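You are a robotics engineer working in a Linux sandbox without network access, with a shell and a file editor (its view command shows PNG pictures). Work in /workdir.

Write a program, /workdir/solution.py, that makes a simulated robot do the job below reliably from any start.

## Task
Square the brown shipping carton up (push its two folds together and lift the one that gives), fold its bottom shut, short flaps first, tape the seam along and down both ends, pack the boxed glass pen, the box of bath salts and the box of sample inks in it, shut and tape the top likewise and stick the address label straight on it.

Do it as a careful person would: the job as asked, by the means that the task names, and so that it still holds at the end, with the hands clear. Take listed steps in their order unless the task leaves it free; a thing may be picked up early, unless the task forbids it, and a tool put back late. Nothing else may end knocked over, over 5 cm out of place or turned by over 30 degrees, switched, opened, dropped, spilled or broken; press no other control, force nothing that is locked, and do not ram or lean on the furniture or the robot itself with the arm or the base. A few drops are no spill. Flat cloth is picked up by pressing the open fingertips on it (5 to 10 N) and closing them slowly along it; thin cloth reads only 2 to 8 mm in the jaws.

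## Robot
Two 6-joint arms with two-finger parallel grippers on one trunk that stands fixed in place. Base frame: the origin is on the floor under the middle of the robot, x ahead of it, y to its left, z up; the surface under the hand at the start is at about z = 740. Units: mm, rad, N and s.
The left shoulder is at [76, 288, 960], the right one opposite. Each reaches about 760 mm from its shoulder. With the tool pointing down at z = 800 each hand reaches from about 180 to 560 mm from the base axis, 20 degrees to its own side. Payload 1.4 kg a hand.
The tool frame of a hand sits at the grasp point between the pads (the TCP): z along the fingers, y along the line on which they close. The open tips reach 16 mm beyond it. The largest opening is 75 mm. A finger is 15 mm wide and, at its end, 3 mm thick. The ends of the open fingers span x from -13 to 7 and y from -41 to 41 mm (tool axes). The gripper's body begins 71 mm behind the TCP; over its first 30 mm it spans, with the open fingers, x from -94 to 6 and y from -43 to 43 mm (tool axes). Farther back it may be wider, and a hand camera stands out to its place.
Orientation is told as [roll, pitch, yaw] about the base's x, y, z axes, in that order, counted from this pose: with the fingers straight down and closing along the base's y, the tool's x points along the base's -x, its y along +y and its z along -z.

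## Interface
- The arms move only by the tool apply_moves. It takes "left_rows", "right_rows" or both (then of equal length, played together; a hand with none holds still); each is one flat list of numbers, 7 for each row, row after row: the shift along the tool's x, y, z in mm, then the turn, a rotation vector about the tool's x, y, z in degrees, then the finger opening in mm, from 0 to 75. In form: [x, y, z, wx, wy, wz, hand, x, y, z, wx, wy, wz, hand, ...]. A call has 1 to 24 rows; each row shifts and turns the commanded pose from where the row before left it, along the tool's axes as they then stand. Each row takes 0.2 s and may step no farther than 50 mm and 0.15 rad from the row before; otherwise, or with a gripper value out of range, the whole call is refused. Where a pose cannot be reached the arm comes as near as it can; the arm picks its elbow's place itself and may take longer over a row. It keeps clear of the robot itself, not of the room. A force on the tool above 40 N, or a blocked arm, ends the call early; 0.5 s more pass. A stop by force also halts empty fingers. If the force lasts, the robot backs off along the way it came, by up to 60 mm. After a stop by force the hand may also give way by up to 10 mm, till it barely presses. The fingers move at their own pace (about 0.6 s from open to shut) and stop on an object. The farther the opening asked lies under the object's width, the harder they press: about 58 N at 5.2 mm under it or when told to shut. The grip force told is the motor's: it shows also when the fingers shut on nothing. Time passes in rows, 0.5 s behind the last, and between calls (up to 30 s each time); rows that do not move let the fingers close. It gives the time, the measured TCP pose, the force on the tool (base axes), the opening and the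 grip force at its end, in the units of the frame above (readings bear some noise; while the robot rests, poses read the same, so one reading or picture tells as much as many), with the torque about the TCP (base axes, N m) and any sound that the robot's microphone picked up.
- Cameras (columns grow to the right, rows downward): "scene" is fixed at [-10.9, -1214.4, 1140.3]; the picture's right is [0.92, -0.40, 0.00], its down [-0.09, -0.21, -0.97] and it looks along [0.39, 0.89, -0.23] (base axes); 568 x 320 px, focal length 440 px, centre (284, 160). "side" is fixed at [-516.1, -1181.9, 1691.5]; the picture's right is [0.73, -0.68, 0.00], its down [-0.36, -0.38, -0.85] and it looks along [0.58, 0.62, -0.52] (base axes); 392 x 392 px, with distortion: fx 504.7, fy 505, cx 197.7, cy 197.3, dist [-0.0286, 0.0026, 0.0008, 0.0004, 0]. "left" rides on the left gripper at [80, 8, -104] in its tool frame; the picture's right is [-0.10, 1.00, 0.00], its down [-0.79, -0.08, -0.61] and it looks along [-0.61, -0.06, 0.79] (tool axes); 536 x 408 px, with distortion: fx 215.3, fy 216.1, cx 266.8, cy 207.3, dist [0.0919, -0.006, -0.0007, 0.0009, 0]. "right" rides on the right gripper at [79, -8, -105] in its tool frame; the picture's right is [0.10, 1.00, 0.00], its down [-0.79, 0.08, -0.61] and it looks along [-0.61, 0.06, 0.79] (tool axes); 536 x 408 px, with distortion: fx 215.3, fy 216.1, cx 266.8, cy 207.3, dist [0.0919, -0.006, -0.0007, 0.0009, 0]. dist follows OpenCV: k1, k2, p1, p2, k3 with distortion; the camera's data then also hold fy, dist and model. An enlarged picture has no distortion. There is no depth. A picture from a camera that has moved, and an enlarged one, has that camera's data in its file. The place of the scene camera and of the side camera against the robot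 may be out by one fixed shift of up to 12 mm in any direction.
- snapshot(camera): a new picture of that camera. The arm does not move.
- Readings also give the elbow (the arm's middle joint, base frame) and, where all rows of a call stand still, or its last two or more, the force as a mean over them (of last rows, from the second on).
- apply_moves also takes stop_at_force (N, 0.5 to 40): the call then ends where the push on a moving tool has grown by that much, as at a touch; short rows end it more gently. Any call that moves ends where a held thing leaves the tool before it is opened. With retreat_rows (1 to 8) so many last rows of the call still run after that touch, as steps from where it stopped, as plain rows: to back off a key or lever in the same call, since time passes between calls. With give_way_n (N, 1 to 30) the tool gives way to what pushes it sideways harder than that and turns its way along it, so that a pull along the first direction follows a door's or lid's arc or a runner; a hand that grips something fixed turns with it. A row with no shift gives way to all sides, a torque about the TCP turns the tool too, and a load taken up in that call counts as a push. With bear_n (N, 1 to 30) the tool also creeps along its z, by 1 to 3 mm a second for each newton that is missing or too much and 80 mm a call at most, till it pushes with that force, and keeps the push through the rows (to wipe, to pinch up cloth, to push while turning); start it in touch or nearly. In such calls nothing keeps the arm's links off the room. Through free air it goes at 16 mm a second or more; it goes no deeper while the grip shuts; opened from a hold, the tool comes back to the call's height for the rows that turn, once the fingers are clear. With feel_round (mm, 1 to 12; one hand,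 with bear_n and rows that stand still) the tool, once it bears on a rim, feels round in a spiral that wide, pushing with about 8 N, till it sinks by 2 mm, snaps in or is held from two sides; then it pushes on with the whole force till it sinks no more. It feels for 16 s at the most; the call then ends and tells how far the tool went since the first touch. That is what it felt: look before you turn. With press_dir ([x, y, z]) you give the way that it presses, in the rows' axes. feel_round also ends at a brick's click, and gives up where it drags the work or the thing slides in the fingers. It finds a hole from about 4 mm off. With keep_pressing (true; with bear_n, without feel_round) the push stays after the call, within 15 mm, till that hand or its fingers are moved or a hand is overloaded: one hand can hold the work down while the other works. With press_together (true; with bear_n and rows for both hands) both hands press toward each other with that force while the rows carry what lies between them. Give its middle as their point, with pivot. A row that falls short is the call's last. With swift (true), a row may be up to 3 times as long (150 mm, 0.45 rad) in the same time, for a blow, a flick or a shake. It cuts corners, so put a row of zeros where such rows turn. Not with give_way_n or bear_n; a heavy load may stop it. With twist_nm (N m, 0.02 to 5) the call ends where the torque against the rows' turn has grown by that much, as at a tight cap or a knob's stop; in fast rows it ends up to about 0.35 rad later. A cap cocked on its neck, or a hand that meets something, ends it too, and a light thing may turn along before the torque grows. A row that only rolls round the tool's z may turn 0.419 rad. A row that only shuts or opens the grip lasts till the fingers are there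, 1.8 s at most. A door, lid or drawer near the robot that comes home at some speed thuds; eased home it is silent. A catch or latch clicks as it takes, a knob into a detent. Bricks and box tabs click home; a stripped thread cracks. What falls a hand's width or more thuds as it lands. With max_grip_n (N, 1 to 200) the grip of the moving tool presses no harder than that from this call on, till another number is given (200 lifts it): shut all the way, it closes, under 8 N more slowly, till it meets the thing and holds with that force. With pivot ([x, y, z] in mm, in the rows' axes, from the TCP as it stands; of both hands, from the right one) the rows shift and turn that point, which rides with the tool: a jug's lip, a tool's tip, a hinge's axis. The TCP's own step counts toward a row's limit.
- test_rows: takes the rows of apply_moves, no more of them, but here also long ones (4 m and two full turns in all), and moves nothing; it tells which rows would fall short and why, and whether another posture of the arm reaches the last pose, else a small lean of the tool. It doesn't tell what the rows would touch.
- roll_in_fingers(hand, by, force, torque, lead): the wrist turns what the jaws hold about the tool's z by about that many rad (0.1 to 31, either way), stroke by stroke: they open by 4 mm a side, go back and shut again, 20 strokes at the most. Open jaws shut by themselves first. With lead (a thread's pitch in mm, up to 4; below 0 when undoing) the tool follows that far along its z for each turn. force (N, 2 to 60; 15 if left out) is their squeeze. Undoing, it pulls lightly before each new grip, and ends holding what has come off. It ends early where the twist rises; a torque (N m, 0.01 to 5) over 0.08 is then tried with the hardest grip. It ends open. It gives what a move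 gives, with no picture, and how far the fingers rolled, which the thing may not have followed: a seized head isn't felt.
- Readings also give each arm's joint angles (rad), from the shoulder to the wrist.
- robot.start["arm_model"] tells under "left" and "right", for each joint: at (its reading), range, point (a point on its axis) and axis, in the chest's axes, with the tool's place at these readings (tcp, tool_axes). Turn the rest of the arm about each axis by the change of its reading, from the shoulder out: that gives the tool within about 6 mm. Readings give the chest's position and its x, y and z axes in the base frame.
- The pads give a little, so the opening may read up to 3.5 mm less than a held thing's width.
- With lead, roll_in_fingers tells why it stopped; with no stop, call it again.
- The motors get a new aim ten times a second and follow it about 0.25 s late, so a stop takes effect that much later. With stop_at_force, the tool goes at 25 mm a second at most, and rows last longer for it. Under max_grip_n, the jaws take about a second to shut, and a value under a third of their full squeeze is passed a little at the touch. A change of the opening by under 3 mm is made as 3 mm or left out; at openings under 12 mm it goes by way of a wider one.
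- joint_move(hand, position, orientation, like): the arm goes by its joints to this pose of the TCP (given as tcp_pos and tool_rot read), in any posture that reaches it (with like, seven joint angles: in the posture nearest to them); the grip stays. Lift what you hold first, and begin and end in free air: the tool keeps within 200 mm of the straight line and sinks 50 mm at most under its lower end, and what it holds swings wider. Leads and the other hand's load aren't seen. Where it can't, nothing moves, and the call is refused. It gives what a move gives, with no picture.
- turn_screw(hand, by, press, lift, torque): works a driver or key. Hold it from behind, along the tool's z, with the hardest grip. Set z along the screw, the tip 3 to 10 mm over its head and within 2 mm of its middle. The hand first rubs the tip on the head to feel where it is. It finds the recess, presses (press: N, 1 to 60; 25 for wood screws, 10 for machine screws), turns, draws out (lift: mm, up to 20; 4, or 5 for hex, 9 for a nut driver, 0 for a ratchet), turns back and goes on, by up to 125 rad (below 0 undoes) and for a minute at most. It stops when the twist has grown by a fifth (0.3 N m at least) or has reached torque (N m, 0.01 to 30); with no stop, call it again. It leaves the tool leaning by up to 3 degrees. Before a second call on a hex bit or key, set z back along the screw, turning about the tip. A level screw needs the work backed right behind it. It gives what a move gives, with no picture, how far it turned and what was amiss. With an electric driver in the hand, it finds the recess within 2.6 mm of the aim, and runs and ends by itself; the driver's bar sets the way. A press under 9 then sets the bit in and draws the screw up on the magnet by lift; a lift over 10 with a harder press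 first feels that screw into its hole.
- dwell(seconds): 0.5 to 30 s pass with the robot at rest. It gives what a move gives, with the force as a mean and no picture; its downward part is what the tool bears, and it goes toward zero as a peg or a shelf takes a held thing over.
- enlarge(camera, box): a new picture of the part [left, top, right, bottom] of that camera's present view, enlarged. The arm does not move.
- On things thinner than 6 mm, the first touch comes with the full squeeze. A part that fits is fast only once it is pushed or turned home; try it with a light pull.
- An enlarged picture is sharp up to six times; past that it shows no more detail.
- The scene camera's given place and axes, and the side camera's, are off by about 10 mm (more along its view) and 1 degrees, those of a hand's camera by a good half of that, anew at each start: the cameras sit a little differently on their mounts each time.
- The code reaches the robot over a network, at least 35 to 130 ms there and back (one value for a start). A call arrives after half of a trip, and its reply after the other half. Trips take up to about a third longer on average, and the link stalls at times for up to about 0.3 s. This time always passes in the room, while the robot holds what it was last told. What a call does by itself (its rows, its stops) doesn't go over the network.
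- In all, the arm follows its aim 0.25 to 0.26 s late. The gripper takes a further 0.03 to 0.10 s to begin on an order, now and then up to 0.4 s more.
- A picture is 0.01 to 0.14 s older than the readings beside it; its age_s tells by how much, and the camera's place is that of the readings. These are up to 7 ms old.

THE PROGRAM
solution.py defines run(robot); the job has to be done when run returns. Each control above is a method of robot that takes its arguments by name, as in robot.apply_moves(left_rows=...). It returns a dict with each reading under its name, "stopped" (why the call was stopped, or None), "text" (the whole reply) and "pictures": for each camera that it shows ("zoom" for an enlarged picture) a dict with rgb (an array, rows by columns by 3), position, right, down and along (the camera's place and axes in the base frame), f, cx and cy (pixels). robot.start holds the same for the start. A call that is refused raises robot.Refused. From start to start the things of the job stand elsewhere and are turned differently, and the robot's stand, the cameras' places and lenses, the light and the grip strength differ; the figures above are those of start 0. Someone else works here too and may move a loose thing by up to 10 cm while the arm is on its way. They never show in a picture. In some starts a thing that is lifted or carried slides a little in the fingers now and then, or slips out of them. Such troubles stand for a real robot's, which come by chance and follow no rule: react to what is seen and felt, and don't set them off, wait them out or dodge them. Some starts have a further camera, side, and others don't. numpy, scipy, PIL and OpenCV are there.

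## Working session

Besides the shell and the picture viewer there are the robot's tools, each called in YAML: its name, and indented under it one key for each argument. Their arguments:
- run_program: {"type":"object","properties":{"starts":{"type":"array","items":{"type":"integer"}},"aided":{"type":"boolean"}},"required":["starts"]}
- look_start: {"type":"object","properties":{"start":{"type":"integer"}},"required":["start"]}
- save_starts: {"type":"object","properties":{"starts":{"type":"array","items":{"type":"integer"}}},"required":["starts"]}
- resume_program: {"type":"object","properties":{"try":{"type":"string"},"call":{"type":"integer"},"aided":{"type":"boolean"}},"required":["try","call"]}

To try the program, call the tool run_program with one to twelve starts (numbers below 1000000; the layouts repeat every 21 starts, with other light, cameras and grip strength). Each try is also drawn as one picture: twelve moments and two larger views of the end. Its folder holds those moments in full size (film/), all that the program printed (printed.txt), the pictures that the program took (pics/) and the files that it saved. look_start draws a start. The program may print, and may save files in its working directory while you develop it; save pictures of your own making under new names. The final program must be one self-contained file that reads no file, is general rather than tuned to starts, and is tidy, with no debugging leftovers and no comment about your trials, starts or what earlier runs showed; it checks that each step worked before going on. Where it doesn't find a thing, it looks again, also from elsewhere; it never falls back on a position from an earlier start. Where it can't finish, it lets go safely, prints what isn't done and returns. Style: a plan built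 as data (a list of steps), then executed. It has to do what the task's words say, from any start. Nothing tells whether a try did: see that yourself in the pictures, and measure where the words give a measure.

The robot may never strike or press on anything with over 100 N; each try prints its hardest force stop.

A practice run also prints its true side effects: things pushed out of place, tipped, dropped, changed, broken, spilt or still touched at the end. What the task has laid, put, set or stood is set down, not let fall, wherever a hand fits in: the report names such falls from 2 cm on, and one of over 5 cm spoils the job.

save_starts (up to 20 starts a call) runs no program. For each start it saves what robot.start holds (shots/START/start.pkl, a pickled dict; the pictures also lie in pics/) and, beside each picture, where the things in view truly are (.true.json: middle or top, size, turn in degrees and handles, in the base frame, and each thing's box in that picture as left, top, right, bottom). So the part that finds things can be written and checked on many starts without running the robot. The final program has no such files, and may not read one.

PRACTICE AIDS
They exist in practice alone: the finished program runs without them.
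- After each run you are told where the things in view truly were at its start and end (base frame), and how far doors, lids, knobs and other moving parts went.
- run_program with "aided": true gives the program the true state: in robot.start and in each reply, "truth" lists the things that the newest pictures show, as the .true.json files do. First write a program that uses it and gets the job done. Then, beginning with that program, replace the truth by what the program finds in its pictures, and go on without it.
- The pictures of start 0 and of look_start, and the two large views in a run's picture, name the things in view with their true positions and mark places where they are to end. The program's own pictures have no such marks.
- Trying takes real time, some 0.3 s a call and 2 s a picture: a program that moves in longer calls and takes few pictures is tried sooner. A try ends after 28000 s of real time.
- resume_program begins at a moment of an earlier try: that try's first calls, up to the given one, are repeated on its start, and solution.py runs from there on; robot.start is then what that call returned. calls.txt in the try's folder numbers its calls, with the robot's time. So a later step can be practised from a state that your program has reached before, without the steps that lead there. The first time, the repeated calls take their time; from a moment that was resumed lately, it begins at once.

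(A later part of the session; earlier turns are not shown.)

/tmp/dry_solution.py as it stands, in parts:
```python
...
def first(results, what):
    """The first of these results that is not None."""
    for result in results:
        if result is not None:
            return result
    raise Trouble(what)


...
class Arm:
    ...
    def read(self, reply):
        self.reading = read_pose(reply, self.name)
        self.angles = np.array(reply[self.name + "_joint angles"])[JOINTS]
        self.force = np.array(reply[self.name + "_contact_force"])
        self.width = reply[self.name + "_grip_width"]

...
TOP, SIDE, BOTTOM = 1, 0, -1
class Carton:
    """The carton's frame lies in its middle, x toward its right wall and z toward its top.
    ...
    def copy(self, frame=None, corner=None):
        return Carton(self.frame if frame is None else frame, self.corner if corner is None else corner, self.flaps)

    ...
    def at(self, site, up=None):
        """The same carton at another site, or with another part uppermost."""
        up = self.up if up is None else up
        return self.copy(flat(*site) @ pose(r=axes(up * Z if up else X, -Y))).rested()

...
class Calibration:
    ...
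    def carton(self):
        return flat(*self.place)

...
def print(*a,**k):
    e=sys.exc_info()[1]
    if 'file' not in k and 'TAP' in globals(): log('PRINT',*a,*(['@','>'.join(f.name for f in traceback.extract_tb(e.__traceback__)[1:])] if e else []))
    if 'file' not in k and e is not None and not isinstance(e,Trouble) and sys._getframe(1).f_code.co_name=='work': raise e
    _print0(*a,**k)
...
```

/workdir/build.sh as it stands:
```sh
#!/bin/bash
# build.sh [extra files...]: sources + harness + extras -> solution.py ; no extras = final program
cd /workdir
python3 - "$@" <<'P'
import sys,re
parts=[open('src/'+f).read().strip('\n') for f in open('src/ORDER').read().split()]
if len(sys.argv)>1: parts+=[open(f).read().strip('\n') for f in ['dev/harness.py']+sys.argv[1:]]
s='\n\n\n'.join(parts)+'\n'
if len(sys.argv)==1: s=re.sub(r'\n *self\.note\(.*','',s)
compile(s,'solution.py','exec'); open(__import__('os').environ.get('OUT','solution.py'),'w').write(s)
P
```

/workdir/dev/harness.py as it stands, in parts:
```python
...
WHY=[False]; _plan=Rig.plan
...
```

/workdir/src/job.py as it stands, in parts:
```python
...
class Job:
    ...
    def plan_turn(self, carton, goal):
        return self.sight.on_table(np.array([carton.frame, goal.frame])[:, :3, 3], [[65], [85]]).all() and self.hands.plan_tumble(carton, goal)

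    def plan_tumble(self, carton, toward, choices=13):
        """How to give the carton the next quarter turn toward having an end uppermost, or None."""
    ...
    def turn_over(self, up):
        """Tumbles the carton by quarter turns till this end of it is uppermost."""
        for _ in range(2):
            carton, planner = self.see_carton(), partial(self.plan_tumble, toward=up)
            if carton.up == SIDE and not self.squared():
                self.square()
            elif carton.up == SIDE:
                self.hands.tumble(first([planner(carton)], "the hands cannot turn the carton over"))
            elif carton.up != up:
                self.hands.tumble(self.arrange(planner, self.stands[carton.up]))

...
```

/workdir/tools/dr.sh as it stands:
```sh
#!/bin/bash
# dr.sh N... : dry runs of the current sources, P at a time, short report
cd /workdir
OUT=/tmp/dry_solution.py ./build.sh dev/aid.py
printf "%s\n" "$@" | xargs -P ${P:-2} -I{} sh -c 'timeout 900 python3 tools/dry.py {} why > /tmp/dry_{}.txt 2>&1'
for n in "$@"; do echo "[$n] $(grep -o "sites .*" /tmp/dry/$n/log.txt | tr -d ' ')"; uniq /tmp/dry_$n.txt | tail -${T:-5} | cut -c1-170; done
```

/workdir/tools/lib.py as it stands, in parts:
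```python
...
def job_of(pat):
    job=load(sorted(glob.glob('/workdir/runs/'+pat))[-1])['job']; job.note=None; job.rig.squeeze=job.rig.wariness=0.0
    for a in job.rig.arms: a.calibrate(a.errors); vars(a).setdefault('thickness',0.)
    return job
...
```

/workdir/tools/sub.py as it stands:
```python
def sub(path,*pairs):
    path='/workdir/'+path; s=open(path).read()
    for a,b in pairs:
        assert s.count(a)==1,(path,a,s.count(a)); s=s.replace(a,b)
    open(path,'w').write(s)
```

```bash
cat /tmp/dry_15.txt; grep -o "sites .*" /tmp/dry/15/log.txt; tail -3 /tmp/dry/19/log.txt | cut -c1-200; grep -o "sites .*" /tmp/dry/19/log.txt runs/085_start19/log.txt 2>/dev/null; cd /workdir; grep -o "sites .*" runs/085_start19/log.txt; sleep 150; cat /tmp/dry_19.txt
```

```text
stand the carton bottom up: the hands cannot turn the carton over
Done.
15 dry: robot s 1215 cpu s 365
sites {1: [420, -180, 3], -1: [430, -185, 3], 0: [320.0, -230.0, 3.0]} {1: 40, -1: 40} {1: [315.0, -270.0, 3.0], -1: [340.0, -215.0, -5.0]} [ 420 -180    3]
51 0s   no plan right 11 layers: no chain
51 0s   no plan right 12 layers: 0:reach(-10) 1:reach(-3) 2:reach(-6) 3:reach(-10) 4:reach(-13) 5:reach(-14) 6:reach(-14) 7:reach(-12) 8:reach(-8) 9:reach(-5) 10:reach(-2) 11:reach(-7)
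51 0s   no plan right 12 layers: 0:reach(-10) 1:reach(-3) 2:reach(-6) 3:reach(-10) 4:reach(-13) 5:reach(-14) 6:reach(-14) 7:reach(-12) 8:reach(-8) 9:reach(-5) 10:reach(-2) 11:reach(-7)
runs/085_start19/log.txt:sites {1: [435, -180, 3], -1: [430, -185, 3], 0: [320.0, -215.0, 3.0]} {1: 33, -1: 40} {1: [330.0, -285.0, -5.0], -1: [355.0, -230.0, -5.0]} [ 435 -180    3]
sites {1: [435, -180, 3], -1: [430, -185, 3], 0: [320.0, -215.0, 3.0]} {1: 33, -1: 40} {1: [330.0, -285.0, -5.0], -1: [355.0, -230.0, -5.0]} [ 435 -180    3]
stand the carton bottom up: the hands cannot turn the carton over
Done.
19 dry: robot s 1197 cpu s 276
```

```bash
cd /workdir; pkill -f dr.sh; pkill xargs; pkill -f dry.py; for r in 085_start17 085_start21; do grep -o "sites .*" runs/$r/log.txt; sed -n '/STEP 6/,/STEP 10/p' runs/$r/log.txt | grep "seen\|PRINT\|STEP" | cut -c1-170; done;  sed -n '/STEP 6/,/STEP 10/p' /tmp/dry/19/log.txt | grep -v "no plan" | cut -c1-170; sed -n '/def plan_tumble/,/def plan_touches/p' src/handling.py
```

```text
sites {1: [435, -165, 3], -1: [430, -170, 3], 0: [350.0, -200.0, 3.0]} {1: 40, -1: 40} {1: [360.0, -165.0, 3.0], -1: [400.0, -170.0, 11.0]} [ 435 -165    3]
149 261s STEP 6 slide the flat carton to its site
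153 270s   seen [418.8, -297.5, 4.6] up0.00 c1.7 [0,0,0,0] [0,0,0,0] cpu1
166 290s   seen [364.5, -275.8, 4.2] up0.00 c1.9 [0,0,0,0] [0,0,0,0] cpu1
166 290s STEP 7 push the carton's folds together
185 347s   seen [364.4, -224.2, 4.3] up0.00 c71.9 [1,5,0,0] [0,0,0,0] cpu1
185 347s STEP 8 square the carton
202 397s   seen [361.7, -199.6, 3.5] up0.00 c93.0 [-2,2,1,2] [0,0,0,3] cpu2
202 397s STEP 9 stand the carton bottom up
202 397s PRINT stand the carton bottom up: the hands cannot turn the carton over @ turn_over>first
223 452s   seen [399.4, -154.5, 8.7] up-1.00 c89.5 [0,1,2,1] [0,0,0,0] cpu1
223 452s STEP 10 fold the short flaps of the bottom
sites {1: [405, -165, 3], -1: [415, -170, 3], 0: [380.0, -215.0, 3.0]} {1: 40, -1: 33} {1: [360.0, -210.0, 3.0], -1: [415.0, -170.0, 3.0]} [ 405 -165    3]
142 254s STEP 6 slide the flat carton to its site
146 261s   seen [403.4, -240.0, 4.4] up0.00 c1.9 [0,0,0,0] [0,0,0,0] cpu1
159 282s   seen [392.1, -283.2, 3.5] up0.00 c2.0 [0,0,0,0] [0,0,0,0] cpu1
159 282s STEP 7 push the carton's folds together
177 330s   seen [390.2, -230.1, 3.8] up0.00 c72.0 [-2,1,0,0] [0,1,2,1] cpu1
177 330s STEP 8 square the carton
195 379s   seen [387.9, -205.9, 3.1] up0.00 c93.1 [0,-2,-1,0] [0,0,2,2] cpu1
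195 379s STEP 9 stand the carton bottom up
195 379s PRINT stand the carton bottom up: the hands cannot turn the carton over @ turn_over>first
214 422s   seen [414.6, -169.3, -1.1] up-1.00 c92.6 [0,1,3,1] [0,1,2,1] cpu1
214 422s STEP 10 fold the short flaps of the bottom
92 68s STEP 6 slide the flat carton to its site
96 78s   seen [378.4, -287.0, -14.6] up0.00 c2.0 [0,0,0,0] [0,0,0,0]
104 90s   poor view left 0.91 ((290, 400), (40, 75))
106 91s   seen [321.5, -287.2, 0.8] up0.00 c2.0 [0,0,0,0] [0,0,0,0]
106 91s   end True cpu2
106 91s STEP 7 push the carton's folds together
121 138s   poor view left 0.95 ((290, 400), (40, 75))
123 139s   poor view right 0.92 ((290, 400), (40, 75))
123 139s   seen [323.2, -246.2, 1.8] up0.00 c65.0 [0,0,0,0] [0,0,0,0]
123 139s   end True cpu1
123 139s STEP 8 square the carton
140 185s   poor view left 0.86 ((290, 400), (40, 75))
142 187s   poor view right 0.92 ((290, 400), (40, 75))
142 187s   seen [323.9, -213.6, 2.6] up0.00 c93.0 [0,0,0,0] [0,0,0,0]
142 187s   end True cpu1
142 187s STEP 9 stand the carton bottom up
142 187s PRINT stand the carton bottom up: the hands cannot turn the carton over @ turn_over>first
160 224s   seen [412.6, -198.8, 4.0] up-1.00 c93.0 [0,0,0,0] [0,0,0,0]
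160 224s   end True cpu4
160 224s STEP 10 fold the short flaps of the bottom
    def plan_tumble(self, carton, goal):
        """How the hands lift the carton between its short walls, turn it about its long axis and set it down, or None.

        The left hand's open fingertips turn it; it pivots on the closed fingertips of the right."""
        rig = self.rig
        frames = [carton.copy(frame).rested().frame for frame in line([carton.frame, goal.frame], 70, 15)]
        frames = [carton.frame] * 2 + [shifted(frame, 20 * Z) for frame in [carton.frame] + frames] + frames[-1:] * 2
        stages = [carton.copy(frame) for frame in frames]
        spot = np.array([0, BOARD / 2, RISE * (TOP in (carton.up, goal.up))])
        faces = {arm: np.array([stage.wall(carton.short_wall(arm.side)) for stage in stages]) @ pose(spot) for arm in rig.arms}
        for face in faces.values():
            face[[0, -1]] = face[[0, -1]] @ pose(22 * Y)
        turns, links, leans = paired_turns(np.arange(0, 360, 15), np.arange(-21, 29, 7))
        drives = faces[rig.left][:, None] @ touching(0 * Y, Y, turns)
        on_wall = spot[2] + 41 * np.abs(turns[:, 2, 1]) < HEIGHT / 2 - 10
        costs = np.where(on_wall & (-drives[..., 2, 2] <= np.sin(np.radians(STEEPEST))), (leans / 25) ** 2, np.inf)
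        pivots = fingertip_layers(faces[rig.right][:, :3, 3], faces[rig.right][:, :3, 1], 36, 3, LEVEL_TURNS)
        scene = dict(ignore=("carton",), touched=[stage.boxes() for stage in stages])
        ways = self.has_room(stages[2:-1]) and rig.plan_both({rig.left: dict(layers=drives, costs=costs, links=links, grip=75, **scene),
                                                              rig.right: dict(**pivots, grip=0, **scene)})
        pushes = {arm: -face[:, :3, 1] for arm, face in faces.items()}
        return Carry(ways, {rig.left: 75, rig.right: 0}, pushes, stages[-1]) if ways else None

    def tumble(self, plan, force=9.0):
        rig, (ways, grips, pushes, end) = self.rig, plan
        self.expect(end, self.carton.at(end.site))
        self.go_to(ways, grips)
        rig.straight({arm: shifted(way.poses[1], 2 * pushes[arm][1]) for arm, way in ways.items()}, rows=5)
        rig.straight({arm: way.poses[1] for arm, way in ways.items()}, {arm: force * pushes[arm][1] for arm in ways}, rows=4)
        self.note("clamped")
        rig.straight({arm: way.poses[2:-1] for arm, way in ways.items()}, {arm: force * pushes[arm][2:-1] for arm in ways}, step=12, degrees=3)
        self.note("carried")
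        self.place_carton(end)
        rig.straight({arm: way.poses[-2:] for arm, way in ways.items()}, rows=4)

    def bear(self, plan, places, extras, share=1.0):
        """Takes the fingertips to places on their ways, counted in stages, with a share of their pushes and of some extra ones."""
        goals, forces = {}, {}
        for arm, place in places.items():
            k, poses = min(int(place), len(plan.stages) - 2), plan.ways[arm].poses
            goals[arm] = blend(poses[k + 1], poses[k + 2], place - k)
            forces[arm] = share * (row_at(plan.pushes[arm], place) + extras[arm] @ inward_and_up(row_at(plan.tracks[arm], place)[1]))
        self.rig.straight(goals, forces, rows=2)

    def work_along(self, plan, parts, within, hold=0):
        """Takes the fingertips through the stages in so many steps each, pushing into the card and up along it as hard as it takes to
        keep within so many mm of their ways. Gives the place that they have got to and their extra pushes."""
        self.go_to(plan.ways)
        extras, last = dict.fromkeys(plan.ways, np.zeros(2)), len(plan.stages) - 1
        for place in [*np.linspace(0, last, int(last * parts) + 1), *[last] * hold]:
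            bracing = [arm for arm, since in plan.braces.items() if place > since]
            extras.update(dict.fromkeys(bracing, np.zeros(2)))
            ways = {arm: inward_and_up(row_at(plan.tracks[arm], place)[1]) for arm in extras if arm not in bracing}
            for _ in range(4):
                self.bear(plan, dict.fromkeys(extras, place), extras)
                lags = np.array([ways[arm] @ arm.lag() for arm in ways])
                lags[:, 1] -= np.clip(lags[:, 1], -3, 3)
                for arm, lag in zip(ways, lags):
                    extras[arm] = np.clip(extras[arm] + 0.6 * lag * [arm.stiffness(ways[arm][0]), arm.stiffness(Z)], [-5, -3], [9, 5])
                self.note("borne", place, *(arm.thrust for arm in self.rig.arms))
                if np.abs(lags).max() < within * (0.5 if place == last else 1):
                    break
            if np.abs(lags).max() > 20 or lags[:, 0].max() > 12:
                return place - 0.01, extras
            if place == last and hold:
                self.rig.call("dwell", seconds=2)
        return last, extras

    def pull_up(self, arms):
        """Takes hands that have lost their way on the carton straight up from where they are."""
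        self.rig.straight({arm: arm.tool for arm in arms}, rows=2)
        for arm, _ in product(arms, range(3)):
            with suppress(Trouble):
                self.rig.straight({arm: shifted(arm.target, 25 * Z - 6 * unit((arm.target[:3, 3] - arm.chain.points[0]) * [1, 1, 0]))})

    def plan_push(self, carton, goal):
        """How two fingertips push the standing carton toward another site, or None.

        They slide on its walls. So they either shove it crosswise by a long wall, or move it lengthwise and turn it by its short walls;
        where these are out of reach, they guide or turn it between its long walls."""
        def between_long_walls(lever):
            leftward = np.sign(seam_of(carton)[1, 1]) * Y
            return {arm: (arm.side * ((WIDTH / 2 + BOARD) * leftward + lever * np.cross(Z, leftward)), arm.side * leftward) for arm in arms}

        turning, arms = goal.site[2] - carton.site[2], self.rig.arms
        midway = seam_of(carton.at((carton.site + goal.site) / 2))
        lengthwise, crosswise, _ = (goal.site - carton.site) * [1, 1, 0] @ midway[:3, :3]
        normal, lever = -np.sign(crosswise) * Y, np.clip(140 * turning / (abs(lengthwise) + 1), -45, 45)
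        shove = (abs(crosswise) / 6, crosswise * midway[:3, 1] + np.clip(turning, -abs(crosswise) / 2, abs(crosswise) / 2) * Z,
                 {arm: ((WIDTH / 2 + BOARD) * normal - 70 * arm.side * X, normal) for arm in arms})
        twirl = (max(abs(lengthwise) / 6, abs(turning) / 3), lengthwise * midway[:3, 0] + turning * Z,
                 {arm: (-arm.side * ((LENGTH / 2 + BOARD) * X + lever * Y), -arm.side * X) for arm in arms})
        guide = (abs(crosswise) / 7, crosswise * midway[:3, 1], between_long_walls(0))
        swing = (min(abs(turning) / 15, 1), np.clip(turning, -30, 30) * Z, between_long_walls(60 * np.sign(turning)))
        for need, move, touches in sorted([shove, twirl, guide, swing], key=lambda choice: -choice[0]):
            stages = [carton] + [carton.copy(frame) for frame in line([carton.frame, carton.at(carton.site + move).frame], 30, 12)]
            tracks = {arm: [(apply(seam, point - 42 * Z), seam[:3, :3] @ normal) for seam in map(seam_of, stages)] for arm, (point, normal) in touches.items()}
            ways = need >= 1 and self.has_room(stages[1:]) and self.plan_touches(
                tracks, stages, dict.fromkeys(arms, 70), [(20, 0), (16, 0), (30, 130)], weight=2, turns=COARSE_TURNS, steady=False)
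            if ways:
                return Press(ways, stages, tracks, dict.fromkeys(arms, np.zeros((len(stages), 3))))
        return None

    def push(self, plan):
        self.expect(plan.stages[-1])
        place, _ = self.work_along(plan, 2, 4)
        self.note("pushed")
        self.rig.obstacles["carton"] = self.carton.boxes() + plan.stages[-1].boxes()
        if place < len(plan.stages) - 1:
            self.pull_up(plan.ways)
        else:
            self.rig.straight({arm: way.poses[-2:] for arm, way in plan.ways.items()})

    def plan_folding(self, carton, walls):
        """How the closed fingertips fold the upper flaps of the short or the long walls, or None.

        The short flaps are folded together. Of the long ones, the first is folded while the other hand holds the carton low on the
        second flap, and the second while the first is held down."""
        end, arms, creasing = carton.up, self.rig.arms, CREASINGS[walls]
        wall_of = {arm: carton.short_wall(arm.side) if walls == SHORT_WALLS else carton.long_wall(arm.side) for arm in arms}
        starts = {arm: min(carton.flaps[wall, end], 80) for arm, wall in wall_of.items()}
        strokes = {arm: stroke(creasing, min(starts.values()) if walls == SHORT_WALLS else starts[arm]) for arm in arms}
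        angles, tracks, pushes, braces, leans = {}, {}, {}, {}, dict.fromkeys(arms, 80)
        if walls == LONG_WALLS:
            second, leader = sorted(arms, key=lambda arm: starts[arm] - 8 * arm.side)
            holding = [[starts[second] + 1.4 * push, 34, push] for push in strokes[leader][:, 2] * np.cos(np.radians(strokes[leader][:, 0]))]
            holding[-1], count = [starts[second] - 12, 40, 0], len(strokes[second]) + 1
            braces[leader], leans[leader] = len(holding) - 1, [80] * len(holding) + [36] * count
            strokes = {leader: np.vstack([strokes[leader], [[90, 54, 14]] * count]),
                       second: np.vstack([holding, [starts[second] - 8, 60, 0], strokes[second]])}
        for arm in arms:
            faces = np.array([carton.flap(wall_of[arm], end, angle) for angle in strokes[arm][:, 0]])
            place = creasing.place * arm.side + apply(inv(faces[0]), carton.frame[:3, 3])[0]
            tracks[arm] = [(apply(face, [place, BOARD / 2, radius]), face[:3, 1]) for face, radius in zip(faces, strokes[arm][:, 1])]
            angles[arm], pushes[arm] = strokes[arm][:, 0], -faces[:, :3, 1] * strokes[arm][:, 2:]
        for arm, since in braces.items():
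            pushes[arm][since:] -= pushes[self.rig.other(arm)][since:] * [1, 1, 0]
        stages = [carton.folded([wall_of[arms[0]]], end, ours).folded([wall_of[arms[1]]], end, theirs) for ours, theirs in zip(*angles.values())]
        ways = self.plan_touches(tracks, stages, leans, [(14, 0), (0, 0)], weight=4, turns=COARSE_TURNS, steady=False)
        return ways and Fold(Press(ways, stages, tracks, pushes, braces), wall_of, angles)

    def fold(self, plan, hold=3):
        """Folds flaps step by step, holds them for their creases to set, and lets them spring back. Tells whether they went all the way."""
        (press, wall_of, angles), carton = plan, self.carton
        flaps = [(wall, carton.up) for wall in wall_of.values()]
        self.expect(carton, bent=flaps)
        place, extras = self.work_along(press, 2.3, 6, hold)
        self.note("folded", place)
        places, backs = np.linspace(0, place, 200), {}
        for arm, wall in wall_of.items():
            passed = np.interp(places, range(len(press.stages)), angles[arm])
            resting = max(SET * passed[-1], carton.flaps[wall, carton.up])
            backs[arm] = [max(places[passed <= angle], default=0) for angle in np.linspace(passed[-1], resting - 6, 5)[1:]]
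            carton = carton.folded([wall], carton.up, resting)
        self.expect(carton, bent=flaps)
        if place < len(press.stages) - 1:
            self.pull_up(press.ways)
            return False
        for k, share in enumerate((0.6, 0.3, 0.1, 0)):
            self.bear(press, {arm: back[k] for arm, back in backs.items()}, extras, share)
        self.place_carton(carton)
        self.rig.straight({arm: shifted(arm.target, 22 * unit(0.7 * Z + row_at(press.tracks[arm], back[-1])[1])) for arm, back in backs.items()})
        return True
```

```bash
cd /workdir; cat > /tmp/t1.py <<'E'
exec(open('/workdir/tools/lib.py').read())
import time
for run in ('085_start21','085_start17'):
    job=job_of(run+'/ck_*_s9.pkl')
    np.set_printoptions(precision=1,suppress=True,linewidth=200)
    c=job.hands.carton
    print(run,c.site,c.corner,job.sites[SIDE],job.stands[BOTTOM],job.landings[BOTTOM])
    tube=Carton(np.eye(4))
    for name,t in (('as is',c),('square',c.copy(corner=90)),('ideal here',tube.at(c.site,SIDE)),('ideal site',tube.at(job.sites[SIDE],SIDE))):
        print(name,bool(job.plan_tumble(t,BOTTOM)))
    WHY[0]='print'; job.plan_turn(c,c.at(job.stands[BOTTOM],BOTTOM)); WHY[0]=False
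E
python3 /tmp/t1.py; grep -n "WHY" -B3 -A22 dev/harness.py | sed -n 1,70p
```

```text
085_start21 [ 387.9 -205.9    3.1] 93.08909831327902 [ 380. -215.    3.] [ 415. -170.    3.] [ 415 -170    3]
as is False
square True
ideal here True
ideal site True
  no plan left 12 layers: no chain
085_start17 [ 361.7 -199.6    3.5] 92.98077458354571 [ 350. -200.    3.] [ 400. -170.   11.] [ 430 -170    3]
as is False
square True
ideal here True
ideal site True
  no plan left 12 layers: no chain
95-def describe(c):
96-    f = c.frame
97-    return f"at {f[:3,3]} x {f[:3,0].round(2).tolist()} z {f[:3,2].round(2).tolist()} corner {c.corner:.1f} bot(f,r,b,l) {np.array([c.flaps[w,-1] for w in WALLS])} top {np.array([c.flaps[w,1] for w in WALLS])}"
98:WHY=[False]; _plan=Rig.plan
99-def _plan_why(self,arm,layers,costs=0.0,links=None,touched=None,others=None,room=5.0,**scene):
100-    w=_plan(self,arm,layers,costs,links,touched,others,room,**scene)
101:    if w is None and WHY[0]:
102-        layers=np.asarray(layers); cs=np.broadcast_to(costs,layers.shape[:2]); out=[]
103-        for k,l in enumerate(layers):
104-            qs,sl=arm.chain.inverse(l); ok=(sl>0)&np.isfinite(cs[k])
105-            if not ok.any(): out.append(f'{k}:reach({np.degrees(sl[np.isfinite(cs[k])].max()):.0f})'); continue
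106-            kw=dict(other=None if others is None else others[k],touched=touched[k] if touched else (),**scene); f=self.clearance(arm,qs[ok],**kw)
107-            if f.max()<room:
108-                q=qs[ok][f.argmax()]; names=[n for n in list(self.obstacles)+['table','arm'] if self.clearance(arm,q,**{**kw,'ignore':(*kw.get('ignore',()),n)})[0]>f.max()+1e-6]
109-                if self.clearance(arm,q,**{**kw,'touched':()})[0]>f.max()+1e-6: names.append('touched')
110-                out.append(f'{k}:{f.max():.0f}{names or "body"}')
111:        (print if WHY[0]=='print' else log)('  no plan',arm.name,len(layers),'layers:',' '.join(out) or 'no chain')
112-    return w
113-Rig.plan=_plan_why
114-
115-_call0=Rig.call; TRACE=[]
116-def _call_traced(self,name,**k):
117-    t0=time.time(); r=_call0(self,name,**k)
118-    if 'TAP' in globals() and not globals().get('DRY'):
119-        fr=[f.name for f in traceback.extract_stack()[:-1] if f.filename.endswith('solution.py') and f.name not in('play','run','call')]
120-        with open('trace.txt','a') as h:
121-            print(TAP.n,f"{r.get('time',0):.0f}s +{time.time()-t0:.1f}",'>'.join(fr[-3:]),*[f"| {a.name[0]} {apply(a.tool,TIP).round().astype(int)} e{apply(a.tool,TIP)-apply(a.target,TIP)} {gap(a.tool,a.target)[1]:.1f}d L{np.degrees(np.abs(a.lead).max()):.1f} F{a.force.round().astype(int)} w{a.width:.0f}" for a in self.arms if a.name+'_rows' in k or k.get('camera')==a.name],r['stopped'] or '',file=h)
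122-        with open('joints.pkl','ab') as h:
123-            for a in self.arms:
124-                if a.name+'_rows' in k: pickle.dump((TAP.n,a.name,'>'.join(fr[-3:]),a.goal,a.q,a.way,a.lead,a.push,a.weight,len(k[a.name+'_rows'])//7,a.angles,a.sent),h)
125-    return r
126-Rig.call=_call_traced
127-_look0=Rig.look; LOOKS=[]
128-def _look_saved(self,arm,*a,**k):
129-    p=_look0(self,arm,*a,**k)
130-    if 'TAP' in globals() and not globals().get('DRY'):
131-        fr=[f.name for f in traceback.extract_stack()[:-1] if f.filename.endswith('solution.py') and f.name not in('run','watch','<listcomp>')]
132-        p.n=TAP.n; p.tag='>'.join(fr[-3:]); p.truth={k:v for k,v in TAP.truth.items() if v['n']==TAP.n}; os.makedirs('looks',exist_ok=True); a,p.arm=p.arm,p.arm.name; dump(p,f'looks/{TAP.n:04d}.pkl'); p.arm=a; LOOKS.append(TAP.n)
133-    return p
```

```bash
cd /workdir; python3 - <<'E'
exec(open('/workdir/tools/sub.py').read())
sub('src/job.py',
('''first([planner(carton)], "the hands cannot turn the carton over")''','''first(map(planner, (carton, carton.copy(corner=90))), "the hands cannot turn the carton over")'''))
E
STOP=99 P=2 T=4 tools/dr.sh 17 18; ./build.sh dev/aid.py
```

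```text
[17] sites{1:[435,-165,3],-1:[430,-170,3],0:[350.0,-200.0,3.0]}{1:40,-1:40}{1:[360.0,-165.0,3.0],-1:[400.0,-170.0,11.0]}[435-1653]
Done.
17 dry: robot s 1251 cpu s 179
[18] sites{1:[450,-165,3],-1:[430,-170,3],0:[410.0,-200.0,3.0]}{1:40,-1:40}{1:[420.0,-180.0,11.0],-1:[430.0,-170.0,3.0]}[450-1653]
Done.
18 dry: robot s 1067 cpu s 78
```

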